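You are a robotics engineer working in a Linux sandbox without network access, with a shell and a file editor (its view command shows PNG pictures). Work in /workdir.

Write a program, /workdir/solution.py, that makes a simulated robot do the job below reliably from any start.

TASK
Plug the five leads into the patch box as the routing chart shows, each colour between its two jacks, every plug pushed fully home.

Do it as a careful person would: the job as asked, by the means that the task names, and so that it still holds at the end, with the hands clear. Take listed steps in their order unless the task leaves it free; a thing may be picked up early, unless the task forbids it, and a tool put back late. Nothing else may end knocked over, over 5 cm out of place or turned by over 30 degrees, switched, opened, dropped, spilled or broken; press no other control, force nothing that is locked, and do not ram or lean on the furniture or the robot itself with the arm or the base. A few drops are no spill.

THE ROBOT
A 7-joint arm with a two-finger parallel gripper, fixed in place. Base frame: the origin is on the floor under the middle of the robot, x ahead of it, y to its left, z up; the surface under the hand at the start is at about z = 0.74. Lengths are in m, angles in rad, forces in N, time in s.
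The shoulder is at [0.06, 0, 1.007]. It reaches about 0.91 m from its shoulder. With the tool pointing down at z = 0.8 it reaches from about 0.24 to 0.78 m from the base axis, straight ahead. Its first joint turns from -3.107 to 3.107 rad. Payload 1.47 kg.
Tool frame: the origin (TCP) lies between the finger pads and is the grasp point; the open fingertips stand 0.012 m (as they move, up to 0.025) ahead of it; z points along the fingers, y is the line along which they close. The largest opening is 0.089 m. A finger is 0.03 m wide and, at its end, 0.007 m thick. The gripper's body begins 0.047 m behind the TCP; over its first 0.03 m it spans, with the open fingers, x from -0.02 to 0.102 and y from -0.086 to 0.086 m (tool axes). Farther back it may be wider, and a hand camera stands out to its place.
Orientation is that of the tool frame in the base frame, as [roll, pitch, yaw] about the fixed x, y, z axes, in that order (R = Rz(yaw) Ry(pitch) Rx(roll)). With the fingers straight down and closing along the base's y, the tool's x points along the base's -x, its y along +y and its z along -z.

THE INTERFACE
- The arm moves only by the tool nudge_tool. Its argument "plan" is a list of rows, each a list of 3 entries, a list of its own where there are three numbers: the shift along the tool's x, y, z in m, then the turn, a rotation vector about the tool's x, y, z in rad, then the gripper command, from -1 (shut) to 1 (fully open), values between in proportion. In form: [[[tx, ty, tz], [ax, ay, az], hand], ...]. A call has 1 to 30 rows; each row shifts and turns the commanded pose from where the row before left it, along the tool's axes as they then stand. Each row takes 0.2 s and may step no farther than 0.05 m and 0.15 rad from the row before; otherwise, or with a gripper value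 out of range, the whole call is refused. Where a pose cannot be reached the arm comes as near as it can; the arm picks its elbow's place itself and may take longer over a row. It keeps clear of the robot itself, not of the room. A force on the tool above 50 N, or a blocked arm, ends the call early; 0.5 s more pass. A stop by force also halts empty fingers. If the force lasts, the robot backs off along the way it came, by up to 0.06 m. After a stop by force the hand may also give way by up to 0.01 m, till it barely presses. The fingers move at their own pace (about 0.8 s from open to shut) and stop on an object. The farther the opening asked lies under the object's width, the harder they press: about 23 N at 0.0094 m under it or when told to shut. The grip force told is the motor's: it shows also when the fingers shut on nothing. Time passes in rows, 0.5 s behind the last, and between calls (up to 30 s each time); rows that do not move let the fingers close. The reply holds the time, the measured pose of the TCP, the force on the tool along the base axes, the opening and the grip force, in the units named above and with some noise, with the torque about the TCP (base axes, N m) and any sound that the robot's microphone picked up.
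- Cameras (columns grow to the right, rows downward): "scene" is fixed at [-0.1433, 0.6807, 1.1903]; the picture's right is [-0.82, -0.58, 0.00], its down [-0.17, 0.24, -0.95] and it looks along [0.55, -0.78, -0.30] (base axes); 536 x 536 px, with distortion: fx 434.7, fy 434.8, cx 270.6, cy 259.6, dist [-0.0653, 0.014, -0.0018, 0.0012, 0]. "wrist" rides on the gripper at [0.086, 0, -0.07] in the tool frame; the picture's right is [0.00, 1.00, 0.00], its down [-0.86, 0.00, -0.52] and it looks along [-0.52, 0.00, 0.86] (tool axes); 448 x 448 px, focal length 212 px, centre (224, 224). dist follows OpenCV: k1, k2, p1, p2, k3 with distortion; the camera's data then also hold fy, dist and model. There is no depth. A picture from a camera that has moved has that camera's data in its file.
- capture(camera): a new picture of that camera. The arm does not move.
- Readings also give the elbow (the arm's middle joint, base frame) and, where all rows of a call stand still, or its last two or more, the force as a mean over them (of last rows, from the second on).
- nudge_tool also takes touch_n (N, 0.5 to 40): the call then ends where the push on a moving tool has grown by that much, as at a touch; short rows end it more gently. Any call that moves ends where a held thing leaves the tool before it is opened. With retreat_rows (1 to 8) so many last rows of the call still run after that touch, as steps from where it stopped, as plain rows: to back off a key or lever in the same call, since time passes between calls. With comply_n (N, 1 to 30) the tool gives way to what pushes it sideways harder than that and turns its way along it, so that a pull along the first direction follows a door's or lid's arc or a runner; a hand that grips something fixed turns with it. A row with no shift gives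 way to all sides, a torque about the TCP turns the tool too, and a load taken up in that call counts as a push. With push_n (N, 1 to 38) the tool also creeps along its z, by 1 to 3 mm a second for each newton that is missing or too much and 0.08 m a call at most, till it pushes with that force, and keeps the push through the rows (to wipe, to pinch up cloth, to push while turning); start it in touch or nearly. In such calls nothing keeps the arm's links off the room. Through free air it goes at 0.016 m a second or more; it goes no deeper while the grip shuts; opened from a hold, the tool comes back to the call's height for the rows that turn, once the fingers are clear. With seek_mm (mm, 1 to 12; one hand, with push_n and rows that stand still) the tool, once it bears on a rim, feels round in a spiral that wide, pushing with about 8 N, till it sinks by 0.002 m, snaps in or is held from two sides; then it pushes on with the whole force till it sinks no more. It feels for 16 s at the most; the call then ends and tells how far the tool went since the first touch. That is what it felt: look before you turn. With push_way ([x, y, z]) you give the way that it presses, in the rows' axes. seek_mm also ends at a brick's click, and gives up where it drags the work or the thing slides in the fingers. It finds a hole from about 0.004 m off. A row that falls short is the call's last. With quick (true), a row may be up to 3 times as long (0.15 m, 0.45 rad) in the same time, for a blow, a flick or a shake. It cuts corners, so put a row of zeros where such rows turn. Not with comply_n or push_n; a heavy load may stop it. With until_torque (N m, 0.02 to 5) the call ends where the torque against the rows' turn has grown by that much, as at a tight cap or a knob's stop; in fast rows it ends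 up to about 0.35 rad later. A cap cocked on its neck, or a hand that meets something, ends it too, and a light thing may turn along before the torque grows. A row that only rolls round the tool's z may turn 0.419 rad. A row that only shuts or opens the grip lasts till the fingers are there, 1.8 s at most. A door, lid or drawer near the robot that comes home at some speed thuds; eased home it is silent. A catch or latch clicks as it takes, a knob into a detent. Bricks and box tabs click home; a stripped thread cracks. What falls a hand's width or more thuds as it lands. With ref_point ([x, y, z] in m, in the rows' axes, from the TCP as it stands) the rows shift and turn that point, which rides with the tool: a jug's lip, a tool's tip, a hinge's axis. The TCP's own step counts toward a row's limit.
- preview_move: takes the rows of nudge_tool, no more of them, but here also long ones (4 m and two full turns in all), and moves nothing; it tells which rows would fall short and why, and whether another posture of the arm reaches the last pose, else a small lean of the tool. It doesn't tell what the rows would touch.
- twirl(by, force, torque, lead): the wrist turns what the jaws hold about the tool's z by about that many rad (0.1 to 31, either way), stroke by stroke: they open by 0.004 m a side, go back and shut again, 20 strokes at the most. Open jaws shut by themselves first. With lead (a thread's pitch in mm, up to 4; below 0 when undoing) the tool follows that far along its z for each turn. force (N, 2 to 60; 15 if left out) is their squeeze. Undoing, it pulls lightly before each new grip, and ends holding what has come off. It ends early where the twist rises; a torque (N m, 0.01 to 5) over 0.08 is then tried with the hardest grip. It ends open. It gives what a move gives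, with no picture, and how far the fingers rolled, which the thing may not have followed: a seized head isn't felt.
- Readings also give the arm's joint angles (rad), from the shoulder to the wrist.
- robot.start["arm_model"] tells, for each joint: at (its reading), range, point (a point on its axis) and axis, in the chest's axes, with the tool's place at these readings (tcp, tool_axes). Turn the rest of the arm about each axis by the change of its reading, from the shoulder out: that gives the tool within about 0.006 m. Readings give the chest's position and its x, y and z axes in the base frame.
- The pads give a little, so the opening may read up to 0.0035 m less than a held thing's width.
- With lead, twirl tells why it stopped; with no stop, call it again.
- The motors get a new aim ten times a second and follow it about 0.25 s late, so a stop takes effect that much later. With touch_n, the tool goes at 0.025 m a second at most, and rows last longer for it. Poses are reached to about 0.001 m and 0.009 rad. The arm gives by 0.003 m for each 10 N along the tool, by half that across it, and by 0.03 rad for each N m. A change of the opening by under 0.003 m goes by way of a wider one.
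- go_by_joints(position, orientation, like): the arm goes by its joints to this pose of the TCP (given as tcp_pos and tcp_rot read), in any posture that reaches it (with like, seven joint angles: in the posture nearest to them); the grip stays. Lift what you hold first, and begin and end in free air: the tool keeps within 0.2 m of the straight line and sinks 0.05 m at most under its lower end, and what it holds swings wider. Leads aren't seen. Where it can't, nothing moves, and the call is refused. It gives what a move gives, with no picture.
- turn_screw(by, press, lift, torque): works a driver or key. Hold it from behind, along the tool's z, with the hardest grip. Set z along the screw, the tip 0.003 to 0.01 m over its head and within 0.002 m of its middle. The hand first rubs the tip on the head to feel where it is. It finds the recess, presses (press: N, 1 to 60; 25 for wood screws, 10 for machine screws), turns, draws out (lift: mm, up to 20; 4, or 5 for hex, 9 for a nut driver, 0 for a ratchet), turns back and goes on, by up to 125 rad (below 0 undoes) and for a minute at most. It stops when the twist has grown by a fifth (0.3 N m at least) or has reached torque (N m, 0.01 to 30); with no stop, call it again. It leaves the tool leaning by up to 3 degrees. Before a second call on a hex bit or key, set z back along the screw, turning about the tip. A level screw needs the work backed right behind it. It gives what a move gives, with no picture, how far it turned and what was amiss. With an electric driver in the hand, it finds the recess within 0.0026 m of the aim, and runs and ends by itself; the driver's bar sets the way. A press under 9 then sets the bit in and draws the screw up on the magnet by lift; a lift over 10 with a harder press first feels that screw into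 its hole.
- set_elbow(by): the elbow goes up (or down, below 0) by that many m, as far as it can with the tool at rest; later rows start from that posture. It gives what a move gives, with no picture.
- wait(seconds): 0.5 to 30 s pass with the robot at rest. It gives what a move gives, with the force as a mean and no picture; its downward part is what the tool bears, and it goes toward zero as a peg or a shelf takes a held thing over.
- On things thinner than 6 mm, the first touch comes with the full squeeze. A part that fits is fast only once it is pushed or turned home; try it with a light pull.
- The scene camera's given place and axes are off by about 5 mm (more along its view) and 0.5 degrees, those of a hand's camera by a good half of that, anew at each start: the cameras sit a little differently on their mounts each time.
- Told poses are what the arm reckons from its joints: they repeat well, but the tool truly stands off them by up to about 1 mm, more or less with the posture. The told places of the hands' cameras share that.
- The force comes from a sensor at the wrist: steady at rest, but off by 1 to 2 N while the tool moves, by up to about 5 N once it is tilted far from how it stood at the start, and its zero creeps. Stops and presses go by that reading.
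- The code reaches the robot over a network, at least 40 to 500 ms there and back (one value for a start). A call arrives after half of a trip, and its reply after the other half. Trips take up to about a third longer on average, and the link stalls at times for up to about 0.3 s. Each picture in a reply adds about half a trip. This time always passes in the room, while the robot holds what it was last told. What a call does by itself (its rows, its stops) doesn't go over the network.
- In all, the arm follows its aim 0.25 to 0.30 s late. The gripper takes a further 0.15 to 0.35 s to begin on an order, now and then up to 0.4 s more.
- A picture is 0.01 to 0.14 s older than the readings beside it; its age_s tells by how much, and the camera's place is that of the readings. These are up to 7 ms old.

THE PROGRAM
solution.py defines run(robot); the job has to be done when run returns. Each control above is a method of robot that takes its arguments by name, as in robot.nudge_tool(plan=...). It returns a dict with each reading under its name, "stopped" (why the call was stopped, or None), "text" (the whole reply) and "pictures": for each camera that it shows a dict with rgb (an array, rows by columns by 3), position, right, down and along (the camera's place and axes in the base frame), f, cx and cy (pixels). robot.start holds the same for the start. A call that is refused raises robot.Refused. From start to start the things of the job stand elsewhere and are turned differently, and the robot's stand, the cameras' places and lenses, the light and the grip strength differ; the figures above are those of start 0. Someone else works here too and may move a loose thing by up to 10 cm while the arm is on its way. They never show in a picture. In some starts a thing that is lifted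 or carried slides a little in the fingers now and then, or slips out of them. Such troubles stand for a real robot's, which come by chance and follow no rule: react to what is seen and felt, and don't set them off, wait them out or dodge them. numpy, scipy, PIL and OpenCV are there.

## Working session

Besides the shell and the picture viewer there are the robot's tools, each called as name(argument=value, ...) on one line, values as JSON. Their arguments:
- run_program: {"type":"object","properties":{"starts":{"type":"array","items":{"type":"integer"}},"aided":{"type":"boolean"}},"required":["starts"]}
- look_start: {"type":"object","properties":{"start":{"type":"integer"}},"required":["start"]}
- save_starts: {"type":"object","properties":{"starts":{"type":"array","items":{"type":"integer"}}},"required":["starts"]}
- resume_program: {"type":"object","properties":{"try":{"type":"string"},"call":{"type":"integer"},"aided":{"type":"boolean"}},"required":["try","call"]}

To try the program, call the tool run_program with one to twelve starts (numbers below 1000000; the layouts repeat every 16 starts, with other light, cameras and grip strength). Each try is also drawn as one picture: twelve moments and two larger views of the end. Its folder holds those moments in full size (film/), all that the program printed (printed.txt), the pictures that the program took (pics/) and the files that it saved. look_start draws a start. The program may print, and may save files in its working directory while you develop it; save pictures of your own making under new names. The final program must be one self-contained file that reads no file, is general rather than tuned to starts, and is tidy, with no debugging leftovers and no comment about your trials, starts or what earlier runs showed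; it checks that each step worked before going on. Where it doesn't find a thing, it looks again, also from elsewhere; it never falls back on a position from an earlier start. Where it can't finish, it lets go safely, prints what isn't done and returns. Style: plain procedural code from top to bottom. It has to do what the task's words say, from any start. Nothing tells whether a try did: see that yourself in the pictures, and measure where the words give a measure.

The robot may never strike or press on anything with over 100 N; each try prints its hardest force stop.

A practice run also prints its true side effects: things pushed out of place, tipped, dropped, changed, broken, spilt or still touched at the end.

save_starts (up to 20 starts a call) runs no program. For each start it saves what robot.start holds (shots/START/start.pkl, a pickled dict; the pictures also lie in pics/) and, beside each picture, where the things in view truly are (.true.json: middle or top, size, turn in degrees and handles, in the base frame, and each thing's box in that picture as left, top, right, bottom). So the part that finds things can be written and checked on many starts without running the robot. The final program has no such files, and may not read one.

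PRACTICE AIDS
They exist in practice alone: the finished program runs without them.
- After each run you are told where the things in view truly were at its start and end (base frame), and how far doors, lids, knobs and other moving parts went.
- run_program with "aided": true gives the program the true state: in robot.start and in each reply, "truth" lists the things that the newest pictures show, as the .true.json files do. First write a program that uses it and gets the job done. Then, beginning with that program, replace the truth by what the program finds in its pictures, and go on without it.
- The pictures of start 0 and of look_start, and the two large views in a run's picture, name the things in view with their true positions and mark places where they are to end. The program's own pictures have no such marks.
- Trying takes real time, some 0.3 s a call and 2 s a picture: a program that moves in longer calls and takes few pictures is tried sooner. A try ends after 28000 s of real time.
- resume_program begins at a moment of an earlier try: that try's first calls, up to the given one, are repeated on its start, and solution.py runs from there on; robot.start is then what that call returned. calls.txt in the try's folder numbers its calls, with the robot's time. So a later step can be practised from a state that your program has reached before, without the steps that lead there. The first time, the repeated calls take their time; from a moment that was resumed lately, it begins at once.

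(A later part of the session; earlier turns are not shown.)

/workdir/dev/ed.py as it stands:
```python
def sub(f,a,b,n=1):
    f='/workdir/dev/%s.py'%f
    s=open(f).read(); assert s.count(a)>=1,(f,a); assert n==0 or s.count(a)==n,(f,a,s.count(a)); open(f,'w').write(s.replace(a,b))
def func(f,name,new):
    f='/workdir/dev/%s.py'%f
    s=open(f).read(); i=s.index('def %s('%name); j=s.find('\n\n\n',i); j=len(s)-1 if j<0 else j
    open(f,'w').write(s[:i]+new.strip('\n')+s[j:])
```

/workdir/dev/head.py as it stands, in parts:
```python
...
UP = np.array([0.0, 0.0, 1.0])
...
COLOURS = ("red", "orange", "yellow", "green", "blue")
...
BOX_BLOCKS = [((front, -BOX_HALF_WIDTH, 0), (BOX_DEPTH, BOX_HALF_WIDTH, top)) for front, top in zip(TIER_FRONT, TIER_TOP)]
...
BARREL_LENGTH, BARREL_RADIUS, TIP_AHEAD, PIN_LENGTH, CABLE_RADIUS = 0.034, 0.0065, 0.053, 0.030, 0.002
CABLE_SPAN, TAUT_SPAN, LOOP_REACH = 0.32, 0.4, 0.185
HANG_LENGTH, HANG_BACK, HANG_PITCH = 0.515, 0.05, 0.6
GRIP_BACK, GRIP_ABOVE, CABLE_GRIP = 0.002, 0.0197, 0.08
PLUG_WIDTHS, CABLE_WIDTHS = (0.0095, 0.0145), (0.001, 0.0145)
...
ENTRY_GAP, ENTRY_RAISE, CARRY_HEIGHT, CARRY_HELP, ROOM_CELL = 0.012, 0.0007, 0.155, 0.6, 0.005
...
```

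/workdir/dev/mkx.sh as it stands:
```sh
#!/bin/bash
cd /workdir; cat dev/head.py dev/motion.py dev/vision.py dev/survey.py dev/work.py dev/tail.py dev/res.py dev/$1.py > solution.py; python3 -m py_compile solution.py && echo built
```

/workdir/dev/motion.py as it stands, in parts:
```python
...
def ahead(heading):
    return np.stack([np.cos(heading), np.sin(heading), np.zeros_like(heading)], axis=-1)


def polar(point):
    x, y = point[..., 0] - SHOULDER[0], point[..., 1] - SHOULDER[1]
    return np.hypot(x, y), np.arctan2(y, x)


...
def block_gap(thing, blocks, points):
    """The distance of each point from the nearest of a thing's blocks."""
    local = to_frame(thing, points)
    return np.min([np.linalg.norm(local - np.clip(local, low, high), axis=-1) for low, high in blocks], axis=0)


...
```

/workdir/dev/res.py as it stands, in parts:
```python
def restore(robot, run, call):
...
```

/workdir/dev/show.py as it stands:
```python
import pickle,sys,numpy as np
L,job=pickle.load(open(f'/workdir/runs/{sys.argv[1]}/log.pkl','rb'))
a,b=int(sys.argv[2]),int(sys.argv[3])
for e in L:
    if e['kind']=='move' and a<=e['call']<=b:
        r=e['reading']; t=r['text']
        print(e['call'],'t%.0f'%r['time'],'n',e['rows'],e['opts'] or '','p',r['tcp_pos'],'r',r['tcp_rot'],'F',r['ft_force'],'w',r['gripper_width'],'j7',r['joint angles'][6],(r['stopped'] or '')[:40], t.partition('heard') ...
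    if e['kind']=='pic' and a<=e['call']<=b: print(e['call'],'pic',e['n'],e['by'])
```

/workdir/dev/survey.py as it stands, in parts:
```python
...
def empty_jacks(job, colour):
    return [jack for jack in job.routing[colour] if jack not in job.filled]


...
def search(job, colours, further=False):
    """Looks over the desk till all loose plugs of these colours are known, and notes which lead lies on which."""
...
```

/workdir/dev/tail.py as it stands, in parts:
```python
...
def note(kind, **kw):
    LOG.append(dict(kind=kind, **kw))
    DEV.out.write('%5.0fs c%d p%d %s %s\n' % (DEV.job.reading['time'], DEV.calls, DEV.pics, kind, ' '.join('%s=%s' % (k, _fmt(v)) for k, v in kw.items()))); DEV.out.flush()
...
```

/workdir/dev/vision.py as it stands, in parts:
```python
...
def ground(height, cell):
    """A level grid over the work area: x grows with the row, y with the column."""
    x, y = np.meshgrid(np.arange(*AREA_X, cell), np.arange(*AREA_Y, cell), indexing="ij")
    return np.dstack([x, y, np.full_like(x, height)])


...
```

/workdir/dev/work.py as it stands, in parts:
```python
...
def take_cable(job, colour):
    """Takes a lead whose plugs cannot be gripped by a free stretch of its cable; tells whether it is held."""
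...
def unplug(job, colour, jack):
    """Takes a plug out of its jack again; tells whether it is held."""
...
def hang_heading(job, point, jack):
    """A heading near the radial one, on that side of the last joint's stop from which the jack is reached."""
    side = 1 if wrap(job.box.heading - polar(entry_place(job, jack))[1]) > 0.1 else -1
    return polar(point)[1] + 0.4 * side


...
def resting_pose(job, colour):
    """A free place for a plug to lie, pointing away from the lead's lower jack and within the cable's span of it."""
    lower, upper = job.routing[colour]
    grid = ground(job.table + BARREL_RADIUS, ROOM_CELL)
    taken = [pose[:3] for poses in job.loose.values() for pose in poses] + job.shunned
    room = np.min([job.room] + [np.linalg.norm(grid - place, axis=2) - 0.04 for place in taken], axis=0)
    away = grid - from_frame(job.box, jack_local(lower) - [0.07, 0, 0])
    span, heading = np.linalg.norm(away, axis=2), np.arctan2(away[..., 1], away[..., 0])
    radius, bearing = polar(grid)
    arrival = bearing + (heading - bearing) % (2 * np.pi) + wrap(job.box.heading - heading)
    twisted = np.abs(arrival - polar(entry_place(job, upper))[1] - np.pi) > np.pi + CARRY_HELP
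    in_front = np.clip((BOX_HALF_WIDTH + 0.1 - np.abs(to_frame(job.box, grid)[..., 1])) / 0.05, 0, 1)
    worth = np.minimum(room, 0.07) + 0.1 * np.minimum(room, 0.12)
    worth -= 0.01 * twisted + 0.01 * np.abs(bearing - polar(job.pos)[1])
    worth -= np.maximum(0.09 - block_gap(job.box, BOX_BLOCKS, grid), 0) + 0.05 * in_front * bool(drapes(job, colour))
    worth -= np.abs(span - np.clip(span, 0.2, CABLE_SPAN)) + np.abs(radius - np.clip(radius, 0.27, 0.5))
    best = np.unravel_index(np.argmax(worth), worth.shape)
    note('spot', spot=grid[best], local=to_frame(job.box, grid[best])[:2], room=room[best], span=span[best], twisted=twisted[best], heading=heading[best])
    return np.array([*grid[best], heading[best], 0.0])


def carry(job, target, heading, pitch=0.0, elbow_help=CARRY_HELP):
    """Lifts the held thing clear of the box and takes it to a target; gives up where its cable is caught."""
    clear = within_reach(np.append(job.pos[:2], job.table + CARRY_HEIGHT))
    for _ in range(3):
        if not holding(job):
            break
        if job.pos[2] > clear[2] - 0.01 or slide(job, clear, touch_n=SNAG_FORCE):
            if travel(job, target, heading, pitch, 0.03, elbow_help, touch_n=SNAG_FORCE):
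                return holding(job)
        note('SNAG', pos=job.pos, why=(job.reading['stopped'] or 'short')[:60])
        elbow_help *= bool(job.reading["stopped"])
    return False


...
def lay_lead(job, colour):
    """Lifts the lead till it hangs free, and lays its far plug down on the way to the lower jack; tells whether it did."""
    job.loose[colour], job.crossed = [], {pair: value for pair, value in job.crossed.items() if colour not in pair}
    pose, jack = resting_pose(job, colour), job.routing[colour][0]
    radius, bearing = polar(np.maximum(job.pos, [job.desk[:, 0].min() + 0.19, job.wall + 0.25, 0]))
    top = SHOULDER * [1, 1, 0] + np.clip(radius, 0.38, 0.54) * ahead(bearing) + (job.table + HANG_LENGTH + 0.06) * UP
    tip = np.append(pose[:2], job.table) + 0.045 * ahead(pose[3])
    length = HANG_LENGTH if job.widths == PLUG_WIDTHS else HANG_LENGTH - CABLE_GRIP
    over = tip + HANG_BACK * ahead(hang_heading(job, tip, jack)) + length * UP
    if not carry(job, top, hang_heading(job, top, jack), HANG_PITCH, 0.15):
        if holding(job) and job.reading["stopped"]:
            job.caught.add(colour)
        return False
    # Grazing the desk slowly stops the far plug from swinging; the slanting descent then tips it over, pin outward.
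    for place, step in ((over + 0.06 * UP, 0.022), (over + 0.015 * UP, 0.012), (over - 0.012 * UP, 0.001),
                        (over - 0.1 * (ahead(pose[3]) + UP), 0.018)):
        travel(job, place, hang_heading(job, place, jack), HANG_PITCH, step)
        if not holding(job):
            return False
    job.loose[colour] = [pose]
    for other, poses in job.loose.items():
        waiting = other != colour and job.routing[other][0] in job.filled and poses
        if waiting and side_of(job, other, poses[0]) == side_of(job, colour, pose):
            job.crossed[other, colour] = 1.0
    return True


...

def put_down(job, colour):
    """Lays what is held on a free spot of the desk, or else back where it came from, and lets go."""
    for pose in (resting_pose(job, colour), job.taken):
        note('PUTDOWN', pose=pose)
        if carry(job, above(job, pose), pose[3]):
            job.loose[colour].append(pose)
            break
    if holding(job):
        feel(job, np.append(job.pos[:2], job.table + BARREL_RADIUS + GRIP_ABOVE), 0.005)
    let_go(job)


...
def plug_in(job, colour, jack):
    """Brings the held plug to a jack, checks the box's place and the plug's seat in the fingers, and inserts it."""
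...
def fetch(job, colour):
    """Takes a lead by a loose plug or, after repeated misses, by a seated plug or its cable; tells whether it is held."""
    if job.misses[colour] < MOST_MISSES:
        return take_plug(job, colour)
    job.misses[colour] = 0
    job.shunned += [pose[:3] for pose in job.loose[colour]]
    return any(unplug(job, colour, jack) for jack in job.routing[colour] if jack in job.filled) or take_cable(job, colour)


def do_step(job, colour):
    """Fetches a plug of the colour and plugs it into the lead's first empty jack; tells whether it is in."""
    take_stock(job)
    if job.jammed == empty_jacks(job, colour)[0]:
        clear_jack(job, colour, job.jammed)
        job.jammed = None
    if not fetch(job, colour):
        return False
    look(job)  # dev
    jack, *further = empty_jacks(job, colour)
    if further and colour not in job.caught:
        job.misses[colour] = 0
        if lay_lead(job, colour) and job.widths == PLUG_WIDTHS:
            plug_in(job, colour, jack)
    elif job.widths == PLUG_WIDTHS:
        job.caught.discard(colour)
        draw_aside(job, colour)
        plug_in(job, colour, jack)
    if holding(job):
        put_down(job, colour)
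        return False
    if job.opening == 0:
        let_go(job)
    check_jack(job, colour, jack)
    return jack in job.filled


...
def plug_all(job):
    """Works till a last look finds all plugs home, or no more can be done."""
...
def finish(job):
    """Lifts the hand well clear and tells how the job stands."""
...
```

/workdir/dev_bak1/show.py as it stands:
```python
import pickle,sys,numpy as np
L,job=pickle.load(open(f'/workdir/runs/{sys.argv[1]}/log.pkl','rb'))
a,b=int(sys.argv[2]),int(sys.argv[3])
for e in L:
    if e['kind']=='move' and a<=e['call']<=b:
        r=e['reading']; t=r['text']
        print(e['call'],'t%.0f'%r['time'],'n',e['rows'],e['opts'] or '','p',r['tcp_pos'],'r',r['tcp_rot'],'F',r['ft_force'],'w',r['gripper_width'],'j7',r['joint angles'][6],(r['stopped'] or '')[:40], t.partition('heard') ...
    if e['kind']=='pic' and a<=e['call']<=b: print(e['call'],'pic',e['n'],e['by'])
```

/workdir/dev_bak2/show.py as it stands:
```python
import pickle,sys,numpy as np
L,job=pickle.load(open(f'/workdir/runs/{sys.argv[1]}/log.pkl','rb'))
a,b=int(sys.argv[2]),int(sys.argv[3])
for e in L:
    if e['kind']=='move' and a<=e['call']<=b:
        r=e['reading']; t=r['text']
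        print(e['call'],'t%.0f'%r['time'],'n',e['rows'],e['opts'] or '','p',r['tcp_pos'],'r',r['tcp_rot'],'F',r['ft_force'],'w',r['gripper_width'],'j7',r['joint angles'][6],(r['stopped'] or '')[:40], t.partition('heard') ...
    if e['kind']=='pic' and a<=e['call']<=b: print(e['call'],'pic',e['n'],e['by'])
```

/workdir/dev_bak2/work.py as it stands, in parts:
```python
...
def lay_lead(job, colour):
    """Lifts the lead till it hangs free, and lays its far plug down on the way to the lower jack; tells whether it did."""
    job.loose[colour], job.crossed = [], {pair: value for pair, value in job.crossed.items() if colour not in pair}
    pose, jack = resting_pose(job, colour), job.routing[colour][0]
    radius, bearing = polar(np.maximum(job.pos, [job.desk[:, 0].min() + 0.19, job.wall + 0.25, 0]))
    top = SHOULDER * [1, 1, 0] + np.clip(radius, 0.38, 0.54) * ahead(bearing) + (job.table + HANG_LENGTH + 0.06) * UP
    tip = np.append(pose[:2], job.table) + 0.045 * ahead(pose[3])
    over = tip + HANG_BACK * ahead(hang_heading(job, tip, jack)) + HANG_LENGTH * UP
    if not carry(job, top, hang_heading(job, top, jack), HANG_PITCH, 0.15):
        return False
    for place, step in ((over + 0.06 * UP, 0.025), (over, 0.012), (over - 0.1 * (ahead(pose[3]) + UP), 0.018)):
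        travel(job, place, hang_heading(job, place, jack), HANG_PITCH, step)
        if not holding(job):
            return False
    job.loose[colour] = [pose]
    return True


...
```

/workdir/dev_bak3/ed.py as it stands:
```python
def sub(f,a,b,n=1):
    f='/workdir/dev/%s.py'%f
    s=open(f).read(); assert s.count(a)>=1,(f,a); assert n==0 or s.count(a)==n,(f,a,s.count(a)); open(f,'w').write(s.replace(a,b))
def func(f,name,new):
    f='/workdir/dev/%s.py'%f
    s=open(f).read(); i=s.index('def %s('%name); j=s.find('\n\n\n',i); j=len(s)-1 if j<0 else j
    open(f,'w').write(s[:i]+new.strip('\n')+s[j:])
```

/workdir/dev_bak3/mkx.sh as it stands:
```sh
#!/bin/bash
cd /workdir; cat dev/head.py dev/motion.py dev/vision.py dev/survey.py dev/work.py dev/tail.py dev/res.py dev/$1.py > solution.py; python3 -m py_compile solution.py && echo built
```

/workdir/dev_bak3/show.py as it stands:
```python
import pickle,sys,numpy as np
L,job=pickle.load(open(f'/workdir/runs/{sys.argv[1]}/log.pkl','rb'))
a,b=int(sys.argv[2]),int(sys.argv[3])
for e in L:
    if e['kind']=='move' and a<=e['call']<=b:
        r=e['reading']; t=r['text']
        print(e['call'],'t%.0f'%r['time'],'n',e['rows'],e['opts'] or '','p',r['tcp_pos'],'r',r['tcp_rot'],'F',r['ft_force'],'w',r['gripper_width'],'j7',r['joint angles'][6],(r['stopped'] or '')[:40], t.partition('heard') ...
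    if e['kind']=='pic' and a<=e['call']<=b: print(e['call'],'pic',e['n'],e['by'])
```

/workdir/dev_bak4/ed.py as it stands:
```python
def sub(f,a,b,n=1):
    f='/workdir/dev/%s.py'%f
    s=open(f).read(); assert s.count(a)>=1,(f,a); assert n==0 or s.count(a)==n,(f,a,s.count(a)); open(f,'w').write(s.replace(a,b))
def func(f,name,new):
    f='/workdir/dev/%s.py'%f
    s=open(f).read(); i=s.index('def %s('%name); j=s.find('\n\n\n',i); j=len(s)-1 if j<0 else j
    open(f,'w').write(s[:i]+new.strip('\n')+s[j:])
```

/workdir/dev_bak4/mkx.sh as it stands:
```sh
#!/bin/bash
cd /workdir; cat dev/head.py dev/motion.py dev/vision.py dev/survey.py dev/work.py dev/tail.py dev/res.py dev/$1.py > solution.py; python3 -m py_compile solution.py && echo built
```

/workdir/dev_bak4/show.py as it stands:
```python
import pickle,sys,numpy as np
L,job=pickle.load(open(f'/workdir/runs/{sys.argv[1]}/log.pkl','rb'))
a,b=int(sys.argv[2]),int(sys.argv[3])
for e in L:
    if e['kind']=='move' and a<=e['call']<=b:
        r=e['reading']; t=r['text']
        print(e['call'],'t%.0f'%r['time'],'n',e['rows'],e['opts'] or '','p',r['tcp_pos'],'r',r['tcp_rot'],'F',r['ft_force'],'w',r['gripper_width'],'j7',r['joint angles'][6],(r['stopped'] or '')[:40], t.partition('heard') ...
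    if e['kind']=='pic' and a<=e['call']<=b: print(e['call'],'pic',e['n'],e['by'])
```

View /workdir/v/p.png

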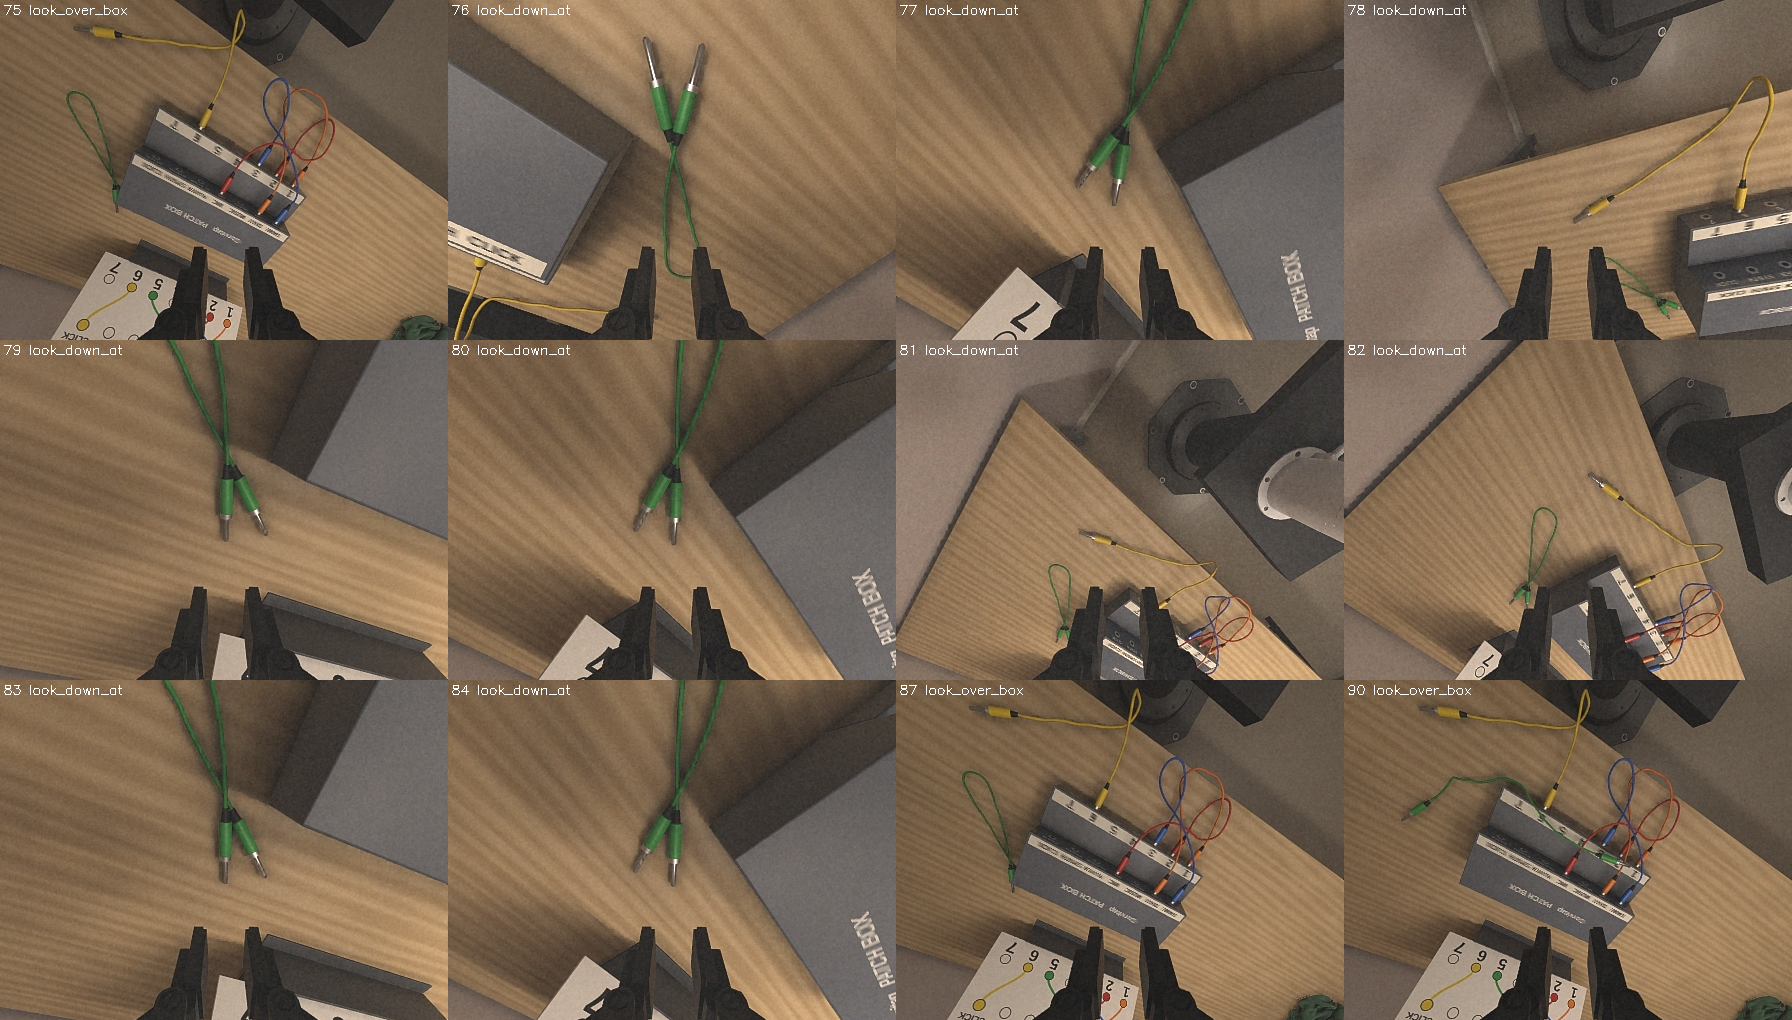

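```bash
cd /workdir && python3 - <<'E'
exec(open('dev/ed.py').read())
sub('work','''    best = np.unravel_index(np.argmax(worth), worth.shape)
    note('spot\'''','''    worth -= sum(np.maximum(np.linalg.norm(grid - other[:3], axis=2) - CABLE_SPAN, 0) for other in job.loose[colour])
    best = np.unravel_index(np.argmax(worth), worth.shape)
    note('spot\'''')
sub('work','''"""A free place for a plug to lie, pointing away from the lead's lower jack and within the cable's span of it."""''',
'''"""A free place for a plug, pointing away from the lead's lower jack, within the cable's span of its other end."""''')
E
cat > dev/x1.py <<'E'
def _run(robot):
    run, call, colour = open('/workdir/dev/x1.txt').read().split()
    job = restore(robot, run, int(call))
    search(job, [c for c in COLOURS if empty_jacks(job, c)])
    plug_all(job)
    finish(job)
E
echo "035_start379 331 green" > dev/x1.txt; bash dev/mkx.sh x1
```

```text
built
```

resume_program(try="035_start379", call=331, aided=true)

```text
start 379: the program ran to its end; ended at 1909 s after 551 calls; force stops 0; side effects: pb green lead a on the floor; pb green lead b on the floor; picture: runs/037_start379/film.png
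truly, at the start (base frame, m): blue lead middle [0.594, -0.309, 0.743]; blue plug middle [0.556, -0.179, 0.746], turned -180.0 degrees; blue plug middle [0.616, -0.156, 0.747], turned 20.0 degrees; orange lead middle [0.349, -0.33, 0.742]; orange plug middle [0.327, -0.188, 0.746], turned -167.0 degrees; orange plug middle [0.367, -0.188, 0.746], turned -134.0 degrees; green lead middle [0.631, -0.22, 0.743]; green plug middle [0.688, -0.086, 0.746], turned 146.0 degrees; green plug middle [0.722, -0.11, 0.746], turned 152.0 degrees; red lead middle [0.279, -0.177, 0.734]; red plug middle [0.33, -0.044, 0.746], turned 149.0 degrees; red plug middle [0.364, -0.064, 0.746], turned 149.0 degrees; yellow lead middle [0.462, -0.271, 0.742]; yellow plug middle [0.425, -0.132, 0.746], turned -168.0 degrees; yellow plug middle [0.465, -0.128, 0.746], turned -138.0 degrees
truly, at the end (base frame, m): blue lead middle [0.359, 0.171, 0.775]; blue plug middle [0.424, 0.165, 0.766], turned -92.0 degrees; blue plug middle [0.507, 0.259, 0.818], turned -91.0 degrees; orange lead middle [0.343, 0.204, 0.765]; orange plug middle [0.427, 0.261, 0.766], turned -96.0 degrees; orange plug middle [0.506, 0.211, 0.818], turned -92.0 degrees; green lead middle [0.279, 0.336, 0.006]; green plug middle [0.114, 0.402, 0.007], turned -102.0 degrees; green plug middle [0.23, 0.338, 0.007], turned -62.0 degrees; red lead middle [0.362, 0.203, 0.774]; red plug middle [0.426, 0.213, 0.766], turned 89.0 degrees; red plug middle [0.503, 0.116, 0.818], turned -93.0 degrees; yellow lead middle [0.332, -0.012, 0.779]; yellow plug middle [0.421, 0.021, 0.766], turned -93.0 degrees; yellow plug middle [0.5, -0.028, 0.818], turned -92.0 degrees; patch box middle [0.534, 0.115, 0.792], turned -91.0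 degrees
Not done: the green plug is not home in lower jack 5; the green plug is not home in upper jack 3
```

```bash
cd /workdir && cut -c1-230 runs/037_start379/out.txt | grep -v "choose\|seated" | head -40; python3 dev/show.py 037_start379 36 75 | cut -c1-200
```

```text
  852s c7 p3 step step=(green, (0, 4))
  861s c12 p4 stock score=0.7550 shift=[0.0005, -0.002, 0.0] turn=-0.0082
  905s c36 p15 FAILED step=green
  905s c36 p15 step step=(green, (0, 4))
  913s c40 p16 stock score=0.7523 shift=[0.0005, -0.002, 0.0] turn=-0.0082
  913s c40 p16 CABLE colour=green
  932s c46 p17 lowered above=0.0000
  933s c47 p17 grip above=0.0000 width=0.0032
  933s c48 p18 spot spot=[0.375, 0.385, 0.7464] local=[-0.0678, 0.2672] room=0.0950 span=0.3158 twisted=False heading=1.5370
  981s c57 p18 spot spot=[0.32, 0.33, 0.7464] local=[-0.1213, 0.2108] room=0.0378 span=0.2645 twisted=False heading=1.7397
  981s c57 p18 PUTDOWN pose=[0.32, 0.33, 0.7464, 1.7397, 0.0]
 1004s c65 p18 FAILED step=green
 1004s c65 p18 step step=(green, (0, 4))
 1004s c66 p18 sound what=: thud, thud
 1012s c69 p19 stock score=0.7601 shift=[0.0005, -0.002, 0.0] turn=-0.0082
 1090s c110 p37 FAILED step=green
 1090s c110 p37 step step=(green, (0, 4))
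 1098s c114 p38 stock score=0.7439 shift=[0.0005, -0.002, 0.0] turn=-0.0082
 1098s c114 p38 CABLE colour=green
 1120s c128 p45 FAILED step=green
 1120s c128 p45 step step=(green, (0, 4))
 1128s c132 p46 stock score=0.7411 shift=[0.0005, -0.002, 0.0] turn=-0.0082
 1196s c168 p62 FAILED step=green
 1196s c168 p62 step step=(green, (0, 4))
 1204s c172 p63 stock score=0.7455 shift=[0.0005, -0.002, 0.0] turn=-0.0082
 1204s c172 p63 CABLE colour=green
 1232s c189 p70 FAILED step=green
 1232s c189 p70 step step=(green, (0, 4))
 1240s c194 p71 stock score=0.7549 shift=[0.0005, -0.002, 0.0] turn=-0.0082
 1314s c234 p87 FAILED step=green
 1314s c234 p87 step step=(green, (0, 4))
 1322s c238 p88 stock score=0.7428 shift=[0.0005, -0.002, 0.0] turn=-0.0082
 1322s c238 p88 CABLE colour=green
 1348s c254 p95 FAILED step=green
 1348s c254 p95 step step=(yellow, (1, 6))
 1356s c258 p96 stock score=0.7453 shift=[0.0005, -0.002, 0.0] turn=-0.0082
 1369s c263 p98 take colour=yellow first=[0.3779, -0.1883, 0.7464, 5.1113, 0.0] free=[0.3781, -0.1883, 0.748, 5.0986, -0.1203] free_score=0.8599 flat=[0.3787, -0.1898, 0.7464, 5.101, 0.0] flat_score=0.9493
 1375s c265 p98 lowered above=0.0000
 1376s c266 p98 grip above=0.0000 width=0.0127
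 1392s c271 p100 boxcheck agreeing=5 plugs=2 shift=[0.0001, 0.0003, 0.0] turn=0.0006
36 pic 15 look_at_jack
37 t908 n 9  p [0.4917, 0.1621, 1.1902] r [3.14, -0.003, -2.282] F [-0.3, 0.1, -0.3] w 0.0216 j7 2.381  
39 t913 n 5  p [0.4346, 0.0766, 1.1598] r [3.141, -0.007, -2.634] F [-0.3, 0.4, -0.1] w 0.0216 j7 2.789  
40 pic 16 look_over_box
41 t918 n 11  p [0.6285, -0.1338, 0.9391] r [-3.139, -0.004, -2.881] F [-0.6, 0.4, -0.3] w 0.0216 j7 2.653  
42 t919 n 3  p [0.629, -0.1327, 0.9404] r [-3.139, -0.003, -2.89] F [-0.1, 0.6, 0.1] w 0.0216 j7 2.662  
43 pic 17 look_down_at
44 t926 n 27  p [0.5691, -0.1412, 0.8346] r [-3.138, 0.004, 0.518] F [-0.4, 0.1, 0.3] w 0.0216 j7 -0.627  
45 t928 n 5  p [0.5694, -0.1408, 0.7849] r [-3.138, 0.004, 0.517] F [-0.3, 0.4, -0.1] w 0.0216 j7 -0.569  
46 t932 n 13 {'touch_n': 4} p [0.5696, -0.1413, 0.7655] r [-3.14, 0.004, 0.517] F [-0.3, 0.2, 0.7] w 0.0216 j7 -0.553  
47 t933 n 1  p [0.5696, -0.1413, 0.7655] r [-3.138, 0.004, 0.517] F [-0.4, 0.2, 0.1] w 0.0032 j7 -0.553  
48 pic 18 do_step
49 t940 n 5 {'touch_n': 7} p [0.5696, -0.1409, 0.8957] r [-3.138, 0.004, 0.517] F [-0.6, 0.5, -0.4] w 0.0032 j7 -0.665  
50 t958 n 21 {'touch_n': 7} p [0.5692, -0.1415, 1.3161] r [-3.136, 0.6, 2.469] F [-0.6, 0.4, -0.1] w 0.0032 j7 -2.653  
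51 t959 n 3 {'touch_n': 7} p [0.5705, -0.142, 1.3146] r [3.136, 0.601, 2.463] F [-0.4, 0.5, -0.1] w 0.0032 j7 -2.653  
52 t966 n 30  p [0.4591, 0.4168, 1.2423] r [3.128, 0.576, -2.742] F [-0.8, 0.4, -0.7] w 0.0032 j7 -2.583  
53 t968 n 4  p [0.421, 0.4552, 1.2367] r [3.135, 0.6, -2.643] F [-0.3, 0.2, -0.4] w 0.0032 j7 -2.581  
54 t969 n 3  p [0.4191, 0.4557, 1.2351] r [-3.138, 0.601, -2.637] F [-0.4, -0.1, 0.0] w 0.0032 j7 -2.576  
55 t971 n 6  p [0.4193, 0.4561, 1.1897] r [-3.138, 0.601, -2.637] F [-0.5, 0.4, -0.1] w 0.0032 j7 -2.597  
56 t978 n 29  p [0.4186, 0.4558, 1.1629] r [-3.138, 0.601, -2.637] F [-0.3, 0.4, -0.4] w 0.0032 j7 -2.611  
57 t981 n 10  p [0.4151, 0.3553, 1.0742] r [-3.142, 0.604, -2.752] F [-0.4, 0.0, -0.4] w 0.0032 j7 -2.786  
58 t988 n 30 {'touch_n': 7} p [0.3437, 0.3377, 0.9418] r [-3.071, -0.141, -0.103] F [-0.8, 0.5, -0.2] w 0.0032 j7 0.354  
59 t991 n 12 {'touch_n': 7} p [0.32, 0.3293, 0.8943] r [-3.136, 0.0, -1.398] F [-0.6, 0.3, -0.1] w 0.0032 j7 1.641  
60 t998 n 26 {'touch_n': 4} p [0.3204, 0.3295, 0.7683] r [-3.136, 0.0, -1.396] F [-1.0, 0.3, 2.2] w 0.0032 j7 1.52 stopped in row 26: the force on the tool 
61 t999 n 1  p [0.3204, 0.3295, 0.7681] r [-3.136, 0.0, -1.396] F [-1.7, -0.6, 5.5] w 0.0032 j7 1.518  
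62 t1000 n 1  p [0.3205, 0.3293, 0.7682] r [-3.136, 0.0, -1.396] F [-1.7, 0.8, 3.3] w 0.0032 j7 1.517  
63 t1001 n 1  p [0.3212, 0.3288, 0.7682] r [-3.133, -0.007, -1.396] F [-0.4, 0.6, 3.1] w 0.022 j7 1.522  
64 t1003 n 3  p [0.3203, 0.3288, 0.7878] r [-3.133, -0.007, -1.396] F [-0.5, 0.4, -0.3] w 0.0224 j7 1.548  
65 t1004 n 4  p [0.3203, 0.3287, 0.8484] r [-3.133, -0.007, -1.396] F [-0.2, 0.7, 0.2] w 0.022 j7 1.614  
66 t1007 n 10  p [0.3195, 0.3296, 1.1905] r [-3.136, -0.002, -1.396] F [-0.5, 0.5, 0.0] w 0.022 j7 1.845  : thud, thud
68 t1012 n 5  p [0.4353, 0.0754, 1.1605] r [-3.142, 0.002, -2.641] F [-0.5, 0.1, 0.4] w 0.022 j7 2.787  
69 pic 19 look_over_box
70 t1016 n 12  p [0.3158, 0.3589, 0.8967] r [3.141, 0.0, -1.402] F [-0.3, 0.3, -0.2] w 0.022 j7 2.349  
71 pic 20 look_down_at
72 t1019 n 4  p [0.377, 0.4136, 0.8964] r [3.138, -0.002, -1.604] F [-0.6, 0.5, 0.1] w 0.022 j7 2.644  
73 pic 21 look_down_at
74 t1025 n 22  p [0.2954, -0.2223, 0.9916] r [-3.14, -0.001, 2.874] F [-0.3, 0.2, 0.0] w 0.022 j7 2.756  
75 t1026 n 3  p [0.2956, -0.2215, 0.9899] r [3.141, 0.0, 2.881] F [-0.7, 0.3, 0.0] w 0.022 j7 2.751  
```

View /workdir/runs/037_start379/film.png

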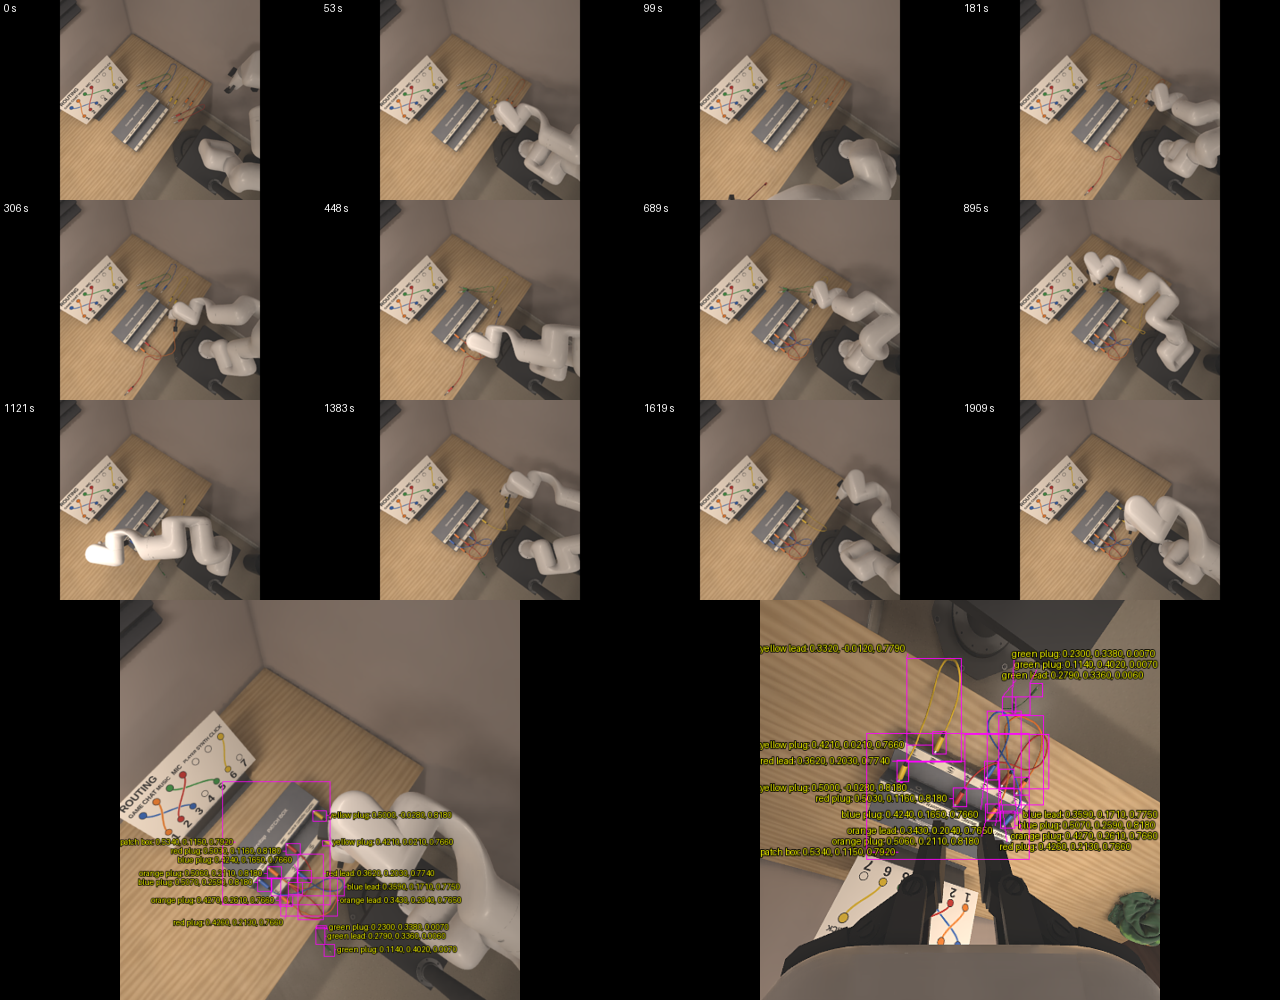

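```bash
cd /workdir && for d in runs/02[3-9]* runs/03[0-5]*; do [ -f $d/out.txt ] || continue; n=$(grep -c "PUTDOWN" $d/out.txt); c=$(grep -c " CABLE" $d/out.txt); t=$(grep -c "thud" $d/out.txt); if [ "$n$c" != "00" ]; then echo "$d put $n cable $c thud $t: $(head -c 90 $d/printed.txt | tr '\n' ' ')"; fi; done; echo; for d in runs/035* runs/03[0-4]*; do awk -v d=$d '/ step /{s=$0} / spot /{p=$0} /PUTDOWN/{print d; print "   " s; print "   " substr(p,1,150)}' $d/out.txt; done | head -70
```

```text
runs/024_start291 put 1 cable 0 thud 0: All five leads are plugged in. 
runs/025_start296 put 1 cable 0 thud 0: All five leads are plugged in. 
runs/025_start299 put 1 cable 1 thud 0: All five leads are plugged in. 
runs/026_start321 put 1 cable 0 thud 1: All five leads are plugged in. 
runs/026_start323 put 1 cable 0 thud 2: All five leads are plugged in. 
runs/026_start327 put 2 cable 0 thud 2: Not done: the red plug is not home in upper jack 4 
runs/026_start329 put 1 cable 0 thud 2: All five leads are plugged in. 
runs/026_start331 put 4 cable 9 thud 3: Not done: the orange plug is not home in lower jack 1; the orange plug is not home in uppe
runs/026_start333 put 2 cable 1 thud 2: All five leads are plugged in. 
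runs/029_start355 put 1 cable 0 thud 0: All five leads are plugged in. 
runs/030_start360 put 1 cable 0 thud 0: All five leads are plugged in. 
runs/030_start363 put 1 cable 0 thud 0: All five leads are plugged in. 
runs/030_start366 put 18 cable 2 thud 0: Not done: the orange plug is not home in upper jack 2; the green plug is not home in upper
runs/035_start368 put 1 cable 0 thud 0: All five leads are plugged in. 
runs/035_start371 put 2 cable 0 thud 0: All five leads are plugged in. 
runs/035_start379 put 1 cable 1 thud 0: All five leads are plugged in. 
runs/035_start382 put 6 cable 0 thud 0: All five leads are plugged in. 

runs/035_start368
     830s c348 p75 step step=(green, (1, 2))
     973s c416 p94 spot spot=[0.375, 0.35, 0.7464] local=[-0.0391, 0.2688] room=0.0820 span=0.3189 twisted=False heading=1.4199
runs/035_start371
     467s c200 p50 step step=(blue, (0, 2))
     655s c277 p69 spot spot=[0.36, 0.405, 0.7467] local=[-0.0468, 0.2447] room=0.0670 span=0.1990 twisted=True heading=1.3256
runs/035_start371
    1464s c612 p141 step step=(green, (1, 2))
    1620s c682 p160 spot spot=[0.445, -0.165, 0.7467] local=[0.11, -0.3099] room=0.1079 span=0.3184 twisted=False heading=-1.0965
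runs/035_start379
     898s c358 p86 step step=(green, (0, 4))
     970s c379 p89 spot spot=[0.465, -0.15, 0.7464] local=[0.0365, -0.2652] room=0.0530 span=0.2427 twisted=False heading=-1.1416
runs/035_start382
      38s c28 p9 step step=(orange, (0, 0))
     208s c105 p28 spot spot=[0.34, 0.105, 0.7468] local=[-0.0976, -0.0488] room=0.0611 span=0.1957 twisted=False heading=-1.6244
runs/035_start382
     450s c192 p43 step step=(orange, (1, 1))
     586s c260 p62 spot spot=[0.345, 0.1, 0.7468] local=[-0.0935, -0.0545] room=0.0700 span=0.2008 twisted=False heading=-1.5989
runs/035_start382
     681s c302 p70 step step=(blue, (0, 2))
     851s c377 p89 spot spot=[0.4, -0.105, 0.7468] local=[-0.0564, -0.2634] room=0.0610 span=0.3123 twisted=False heading=-1.4383
runs/035_start382
    1125s c493 p114 step step=(blue, (1, 0))
    1295s c573 p135 spot spot=[0.35, 0.405, 0.7468] local=[-0.0614, 0.2491] room=0.0750 span=0.2022 twisted=False heading=1.6164
runs/035_start382
    1318s c582 p135 step step=(blue, (1, 0))
    1354s c601 p141 spot spot=[0.355, 0.005, 0.7468] local=[-0.0918, -0.1498] room=0.0800 span=0.2000 twisted=False heading=-1.5918
runs/035_start382
    1606s c714 p165 step step=(green, (0, 4))
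    1779s c787 p184 spot spot=[0.34, 0.415, 0.7468] local=[-0.0702, 0.2599] room=0.0620 span=0.3085 twisted=False heading=1.6599
runs/030_start360
     516s c208 p44 step step=(blue, (1, 0))
     570s c224 p49 spot spot=[0.465, 0.28, 0.7465] local=[-0.0064, 0.3245] room=0.1200 span=0.2844 twisted=True heading=0.9395
runs/030_start363
     645s c273 p58 step step=(green, (0, 4))
     776s c320 p64 spot spot=[0.465, -0.15, 0.7474] local=[0.038, -0.2679] room=0.0490 span=0.2458 twisted=False heading=-1.1425
runs/030_start366
     480s c203 p44 step step=(blue, (1, 0))
     565s c233 p50 spot spot=[0.35, 0.405, 0.7466] local=[-0.0633, 0.2485] room=0.0720 span=0.2015 twisted=True heading=1.6227
runs/030_start366
     480s c203 p44 step step=(blue, (1, 0))
     565s c233 p50 spot spot=[0.35, 0.405, 0.7466] local=[-0.0633, 0.2485] room=0.0720 span=0.2015 twisted=True heading=1.6227
runs/030_start366
     652s c281 p66 step step=(blue, (1, 0))
     732s c325 p76 spot spot=[0.35, 0.405, 0.7466] local=[-0.0273, 0.2661] room=0.0739 span=0.2231 twisted=False heading=1.5475
runs/030_start366
     652s c281 p66 step step=(blue, (1, 0))
     732s c325 p76 spot spot=[0.35, 0.405, 0.7466] local=[-0.0273, 0.2661] room=0.0739 span=0.2231 twisted=False heading=1.5475
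runs/030_start366
     824s c367 p85 step step=(blue, (1, 0))
     879s c381 p87 spot spot=[0.36, -0.025, 0.7466] local=[-0.0902, -0.1593] room=0.0800 span=0.2092 twisted=False heading=-1.4979
runs/030_start366
    1010s c428 p94 step step=(blue, (0, 2))
    1057s c444 p98 spot spot=[0.35, 0.405, 0.7466] local=[-0.0273, 0.2661] room=0.0740 span=0.2231 twisted=False heading=1.5475
runs/030_start366
    1091s c452 p98 step step=(yellow, (0, 5))
    1182s c483 p104 spot spot=[0.445, -0.24, 0.7466] local=[-0.0428, -0.3856] room=0.0500 span=0.2916 twisted=False heading=-1.3072
runs/030_start366
    1289s c538 p111 step step=(yellow, (0, 5))
    1354s c559 p114 spot spot=[0.52, -0.2, 0.7466] local=[0.0378, -0.3589] room=0.0328 span=0.2848 twisted=False heading=-1.0114
runs/030_start366
    1546s c639 p128 step step=(blue, (0, 2))
    1595s c657 p132 spot spot=[0.355, -0.05, 0.7466] local=[-0.0994, -0.1831] room=0.0789 span=0.2338 twisted=False heading=-1.5271
runs/030_start366
    1633s c666 p132 step step=(blue, (0, 2))
    1680s c684 p136 spot spot=[0.35, 0.405, 0.7466] local=[-0.0273, 0.2661] room=0.0740 span=0.2231 twisted=False heading=1.5475
runs/030_start366
    1780s c732 p143 step step=(blue, (0, 2))
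    1832s c749 p147 spot spot=[0.36, -0.055, 0.7466] local=[-0.0953, -0.1889] room=0.0799 span=0.2391 twisted=False heading=-1.5070
runs/030_start366
```

```bash
cd /workdir && cp dev/work.py /tmp/work_before.py && python3 - <<'E'
exec(open('dev/ed.py').read())
sub('work','''    worth -= sum(np.maximum(np.linalg.norm(grid - other[:3], axis=2) - CABLE_SPAN, 0) for other in job.loose[colour])
''','')
sub('work','''"""A free place for a plug, pointing away from the lead's lower jack, within the cable's span of its other end."""''',
'''"""A free place for a plug to lie, pointing away from the lead's lower jack and within the cable's span of it."""''')
sub('work','''    length = HANG_LENGTH if job.widths == PLUG_WIDTHS else HANG_LENGTH - CABLE_GRIP
    over = tip + HANG_BACK * ahead(hang_heading(job, tip, jack)) + length * UP
''','''    over = tip + HANG_BACK * ahead(hang_heading(job, tip, jack)) + HANG_LENGTH * UP
''')
sub('work','''def put_down(job, colour):
    """Lays what is held on a free spot of the desk, or else back where it came from, and lets go."""
    for pose in (resting_pose(job, colour), job.taken):
''','''def put_down(job, colour, spot=None):
    """Lays what is held on a spot of the desk, or else back where it came from, and lets go."""
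    for pose in (resting_pose(job, colour) if spot is None else spot, job.taken):
''')
sub('work','''def carry(job, target,''','''def open_place(job):
    """A pose for the held cable: on bare wood nearby, and so far from the box and the edges that its plugs lie free."""
    grid = ground(job.table + BARREL_RADIUS, ROOM_CELL)
    inside = np.minimum(grid[..., :2] - job.desk.min(axis=0), job.desk.max(axis=0) - grid[..., :2]).min(axis=2)
    radius = polar(grid)[0]
    worth = 0.5 * np.minimum(job.room, 0.08) - 0.15 * np.linalg.norm(grid - job.pos, axis=2)
    worth += np.minimum(inside, OPEN_MARGIN) + np.minimum(block_gap(job.box, BOX_BLOCKS, grid), OPEN_MARGIN)
    worth -= np.abs(radius - np.clip(radius, 0.27, 0.55))
    return np.array([*grid[np.unravel_index(np.argmax(worth), worth.shape)], job.taken[3], 0.0])


def carry(job, target,''')
sub('work','''    """Takes a lead by a loose plug or, after repeated misses, by a seated plug or its cable; tells whether it is held."""
''','''    """Takes a lead by a loose plug or, after repeated misses, by a seated one; tells whether it is held.

    A lead that cannot be taken by either is drawn out into the open by its cable, for the next attempt.
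    """
''')
sub('work','''    return any(unplug(job, colour, jack) for jack in job.routing[colour] if jack in job.filled) or take_cable(job, colour)
''','''    if any(unplug(job, colour, jack) for jack in job.routing[colour] if jack in job.filled):
        return True
    if take_cable(job, colour):
        put_down(job, colour, open_place(job))
    return False
''')
sub('work','''        if lay_lead(job, colour) and job.widths == PLUG_WIDTHS:
            plug_in(job, colour, jack)
    elif job.widths == PLUG_WIDTHS:
''','''        if lay_lead(job, colour):
            plug_in(job, colour, jack)
    else:
''')
sub('head','CABLE_SPAN, TAUT_SPAN, LOOP_REACH = 0.32, 0.4, 0.185','CABLE_SPAN, TAUT_SPAN, LOOP_REACH, OPEN_MARGIN = 0.32, 0.4, 0.185, 0.17')
E
diff /tmp/work_before.py dev/work.py | head -80; bash dev/mkx.sh x1; grep -n "CABLE\|step" runs/025_start299/out.txt | cut -c1-120; grep -n "CABLE\|step" runs/026_start333/out.txt | cut -c1-120 | head -30
```

```text
190c190
<     """A free place for a plug, pointing away from the lead's lower jack, within the cable's span of its other end."""
---
>     """A free place for a plug to lie, pointing away from the lead's lower jack and within the cable's span of it."""
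205d204
<     worth -= sum(np.maximum(np.linalg.norm(grid - other[:3], axis=2) - CABLE_SPAN, 0) for other in job.loose[colour])
210a210,220
> def open_place(job):
>     """A pose for the held cable: on bare wood nearby, and so far from the box and the edges that its plugs lie free."""
>     grid = ground(job.table + BARREL_RADIUS, ROOM_CELL)
>     inside = np.minimum(grid[..., :2] - job.desk.min(axis=0), job.desk.max(axis=0) - grid[..., :2]).min(axis=2)
>     radius = polar(grid)[0]
>     worth = 0.5 * np.minimum(job.room, 0.08) - 0.15 * np.linalg.norm(grid - job.pos, axis=2)
>     worth += np.minimum(inside, OPEN_MARGIN) + np.minimum(block_gap(job.box, BOX_BLOCKS, grid), OPEN_MARGIN)
>     worth -= np.abs(radius - np.clip(radius, 0.27, 0.55))
>     return np.array([*grid[np.unravel_index(np.argmax(worth), worth.shape)], job.taken[3], 0.0])
> 
> 
241,242c251
<     length = HANG_LENGTH if job.widths == PLUG_WIDTHS else HANG_LENGTH - CABLE_GRIP
<     over = tip + HANG_BACK * ahead(hang_heading(job, tip, jack)) + length * UP
---
>     over = tip + HANG_BACK * ahead(hang_heading(job, tip, jack)) + HANG_LENGTH * UP
272,274c281,283
< def put_down(job, colour):
<     """Lays what is held on a free spot of the desk, or else back where it came from, and lets go."""
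<     for pose in (resting_pose(job, colour), job.taken):
---
> def put_down(job, colour, spot=None):
>     """Lays what is held on a spot of the desk, or else back where it came from, and lets go."""
>     for pose in (resting_pose(job, colour) if spot is None else spot, job.taken):
428c437,440
<     """Takes a lead by a loose plug or, after repeated misses, by a seated plug or its cable; tells whether it is held."""
---
>     """Takes a lead by a loose plug or, after repeated misses, by a seated one; tells whether it is held.
> 
>     A lead that cannot be taken by either is drawn out into the open by its cable, for the next attempt.
>     """
433c445,449
<     return any(unplug(job, colour, jack) for jack in job.routing[colour] if jack in job.filled) or take_cable(job, colour)
---
>     if any(unplug(job, colour, jack) for jack in job.routing[colour] if jack in job.filled):
>         return True
>     if take_cable(job, colour):
>         put_down(job, colour, open_place(job))
>     return False
448c464
<         if lay_lead(job, colour) and job.widths == PLUG_WIDTHS:
---
>         if lay_lead(job, colour):
450c466
<     elif job.widths == PLUG_WIDTHS:
---
>     else:
built
2:   33s c24 p9 step step=(red, (0, 1))
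14:  128s c59 p16 step step=(orange, (0, 0))
30:  237s c100 p23 step step=(orange, (1, 1))
41:  306s c133 p30 step step=(blue, (0, 2))
54:  408s c172 p37 step step=(red, (1, 3))
68:  473s c202 p44 step step=(blue, (1, 0))
82:  544s c235 p51 step step=(yellow, (0, 5))
94:  641s c272 p58 step step=(green, (0, 4))
99:  677s c289 p61 FAILED step=(green, (0, 4))
100:  677s c289 p61 step step=(green, (0, 4))
105:  700s c306 p64 FAILED step=(green, (0, 4))
106:  700s c306 p64 step step=(green, (0, 4))
114:  732s c328 p74 FAILED step=(green, (0, 4))
115:  732s c328 p74 step step=(green, (0, 4))
117:  737s c331 p75 CABLE colour=green
122:  816s c354 p77 FAILED step=(green, (0, 4))
123:  816s c354 p77 step step=(green, (0, 4))
136:  922s c394 p84 step step=(green, (1, 2))
148:  992s c424 p91 step step=(yellow, (1, 6))
159: 1055s c455 p98 step step=(inspect, (9, 9))
2:   38s c26 p9 step step=(orange, (0, 0))
18:  146s c67 p16 step step=(red, (0, 1))
31:  253s c106 p23 step step=(blue, (0, 2))
41:  298s c128 p28 FAILED step=(blue, (0, 2))
42:  298s c128 p28 step step=(blue, (0, 2))
51:  372s c158 p34 FAILED step=(blue, (0, 2))
52:  372s c158 p34 step step=(blue, (0, 2))
57:  402s c176 p38 FAILED step=(blue, (0, 2))
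58:  402s c176 p38 step step=(blue, (0, 2))
64:  424s c192 p41 FAILED step=(blue, (0, 2))
65:  424s c192 p41 step step=(blue, (0, 2))
68:  432s c196 p42 CABLE colour=blue
73:  514s c221 p44 FAILED step=(blue, (0, 2))
74:  514s c221 p44 step step=(blue, (0, 2))
86:  568s c251 p52 FAILED step=(blue, (0, 2))
87:  568s c251 p52 step step=(blue, (0, 2))
106:  700s c298 p59 FAILED step=(blue, (0, 2))
107:  700s c298 p59 step step=(blue, (0, 2))
127:  817s c344 p68 step step=(blue, (1, 0))
138:  873s c375 p75 step step=(red, (1, 3))
154:  938s c408 p82 step step=(orange, (1, 1))
168:  997s c440 p89 step step=(yellow, (0, 5))
183: 1097s c479 p96 step step=(green, (0, 4))
197: 1208s c518 p103 step step=(green, (1, 2))
208: 1275s c547 p110 step step=(yellow, (1, 6))
219: 1330s c576 p117 step step=(inspect, (9, 9))
```

```bash
cd /workdir && python3 - <<'E'
exec(open('dev/ed.py').read())
sub('work','''    if take_cable(job, colour):
        put_down(job, colour, open_place(job))
''','''    if take_cable(job, colour):
        job.loose[colour] = []
        put_down(job, colour, open_place(job))
''')
E
bash dev/mkx.sh x1; cat dev/x1.txt
```

```text
built
035_start379 331 green
```

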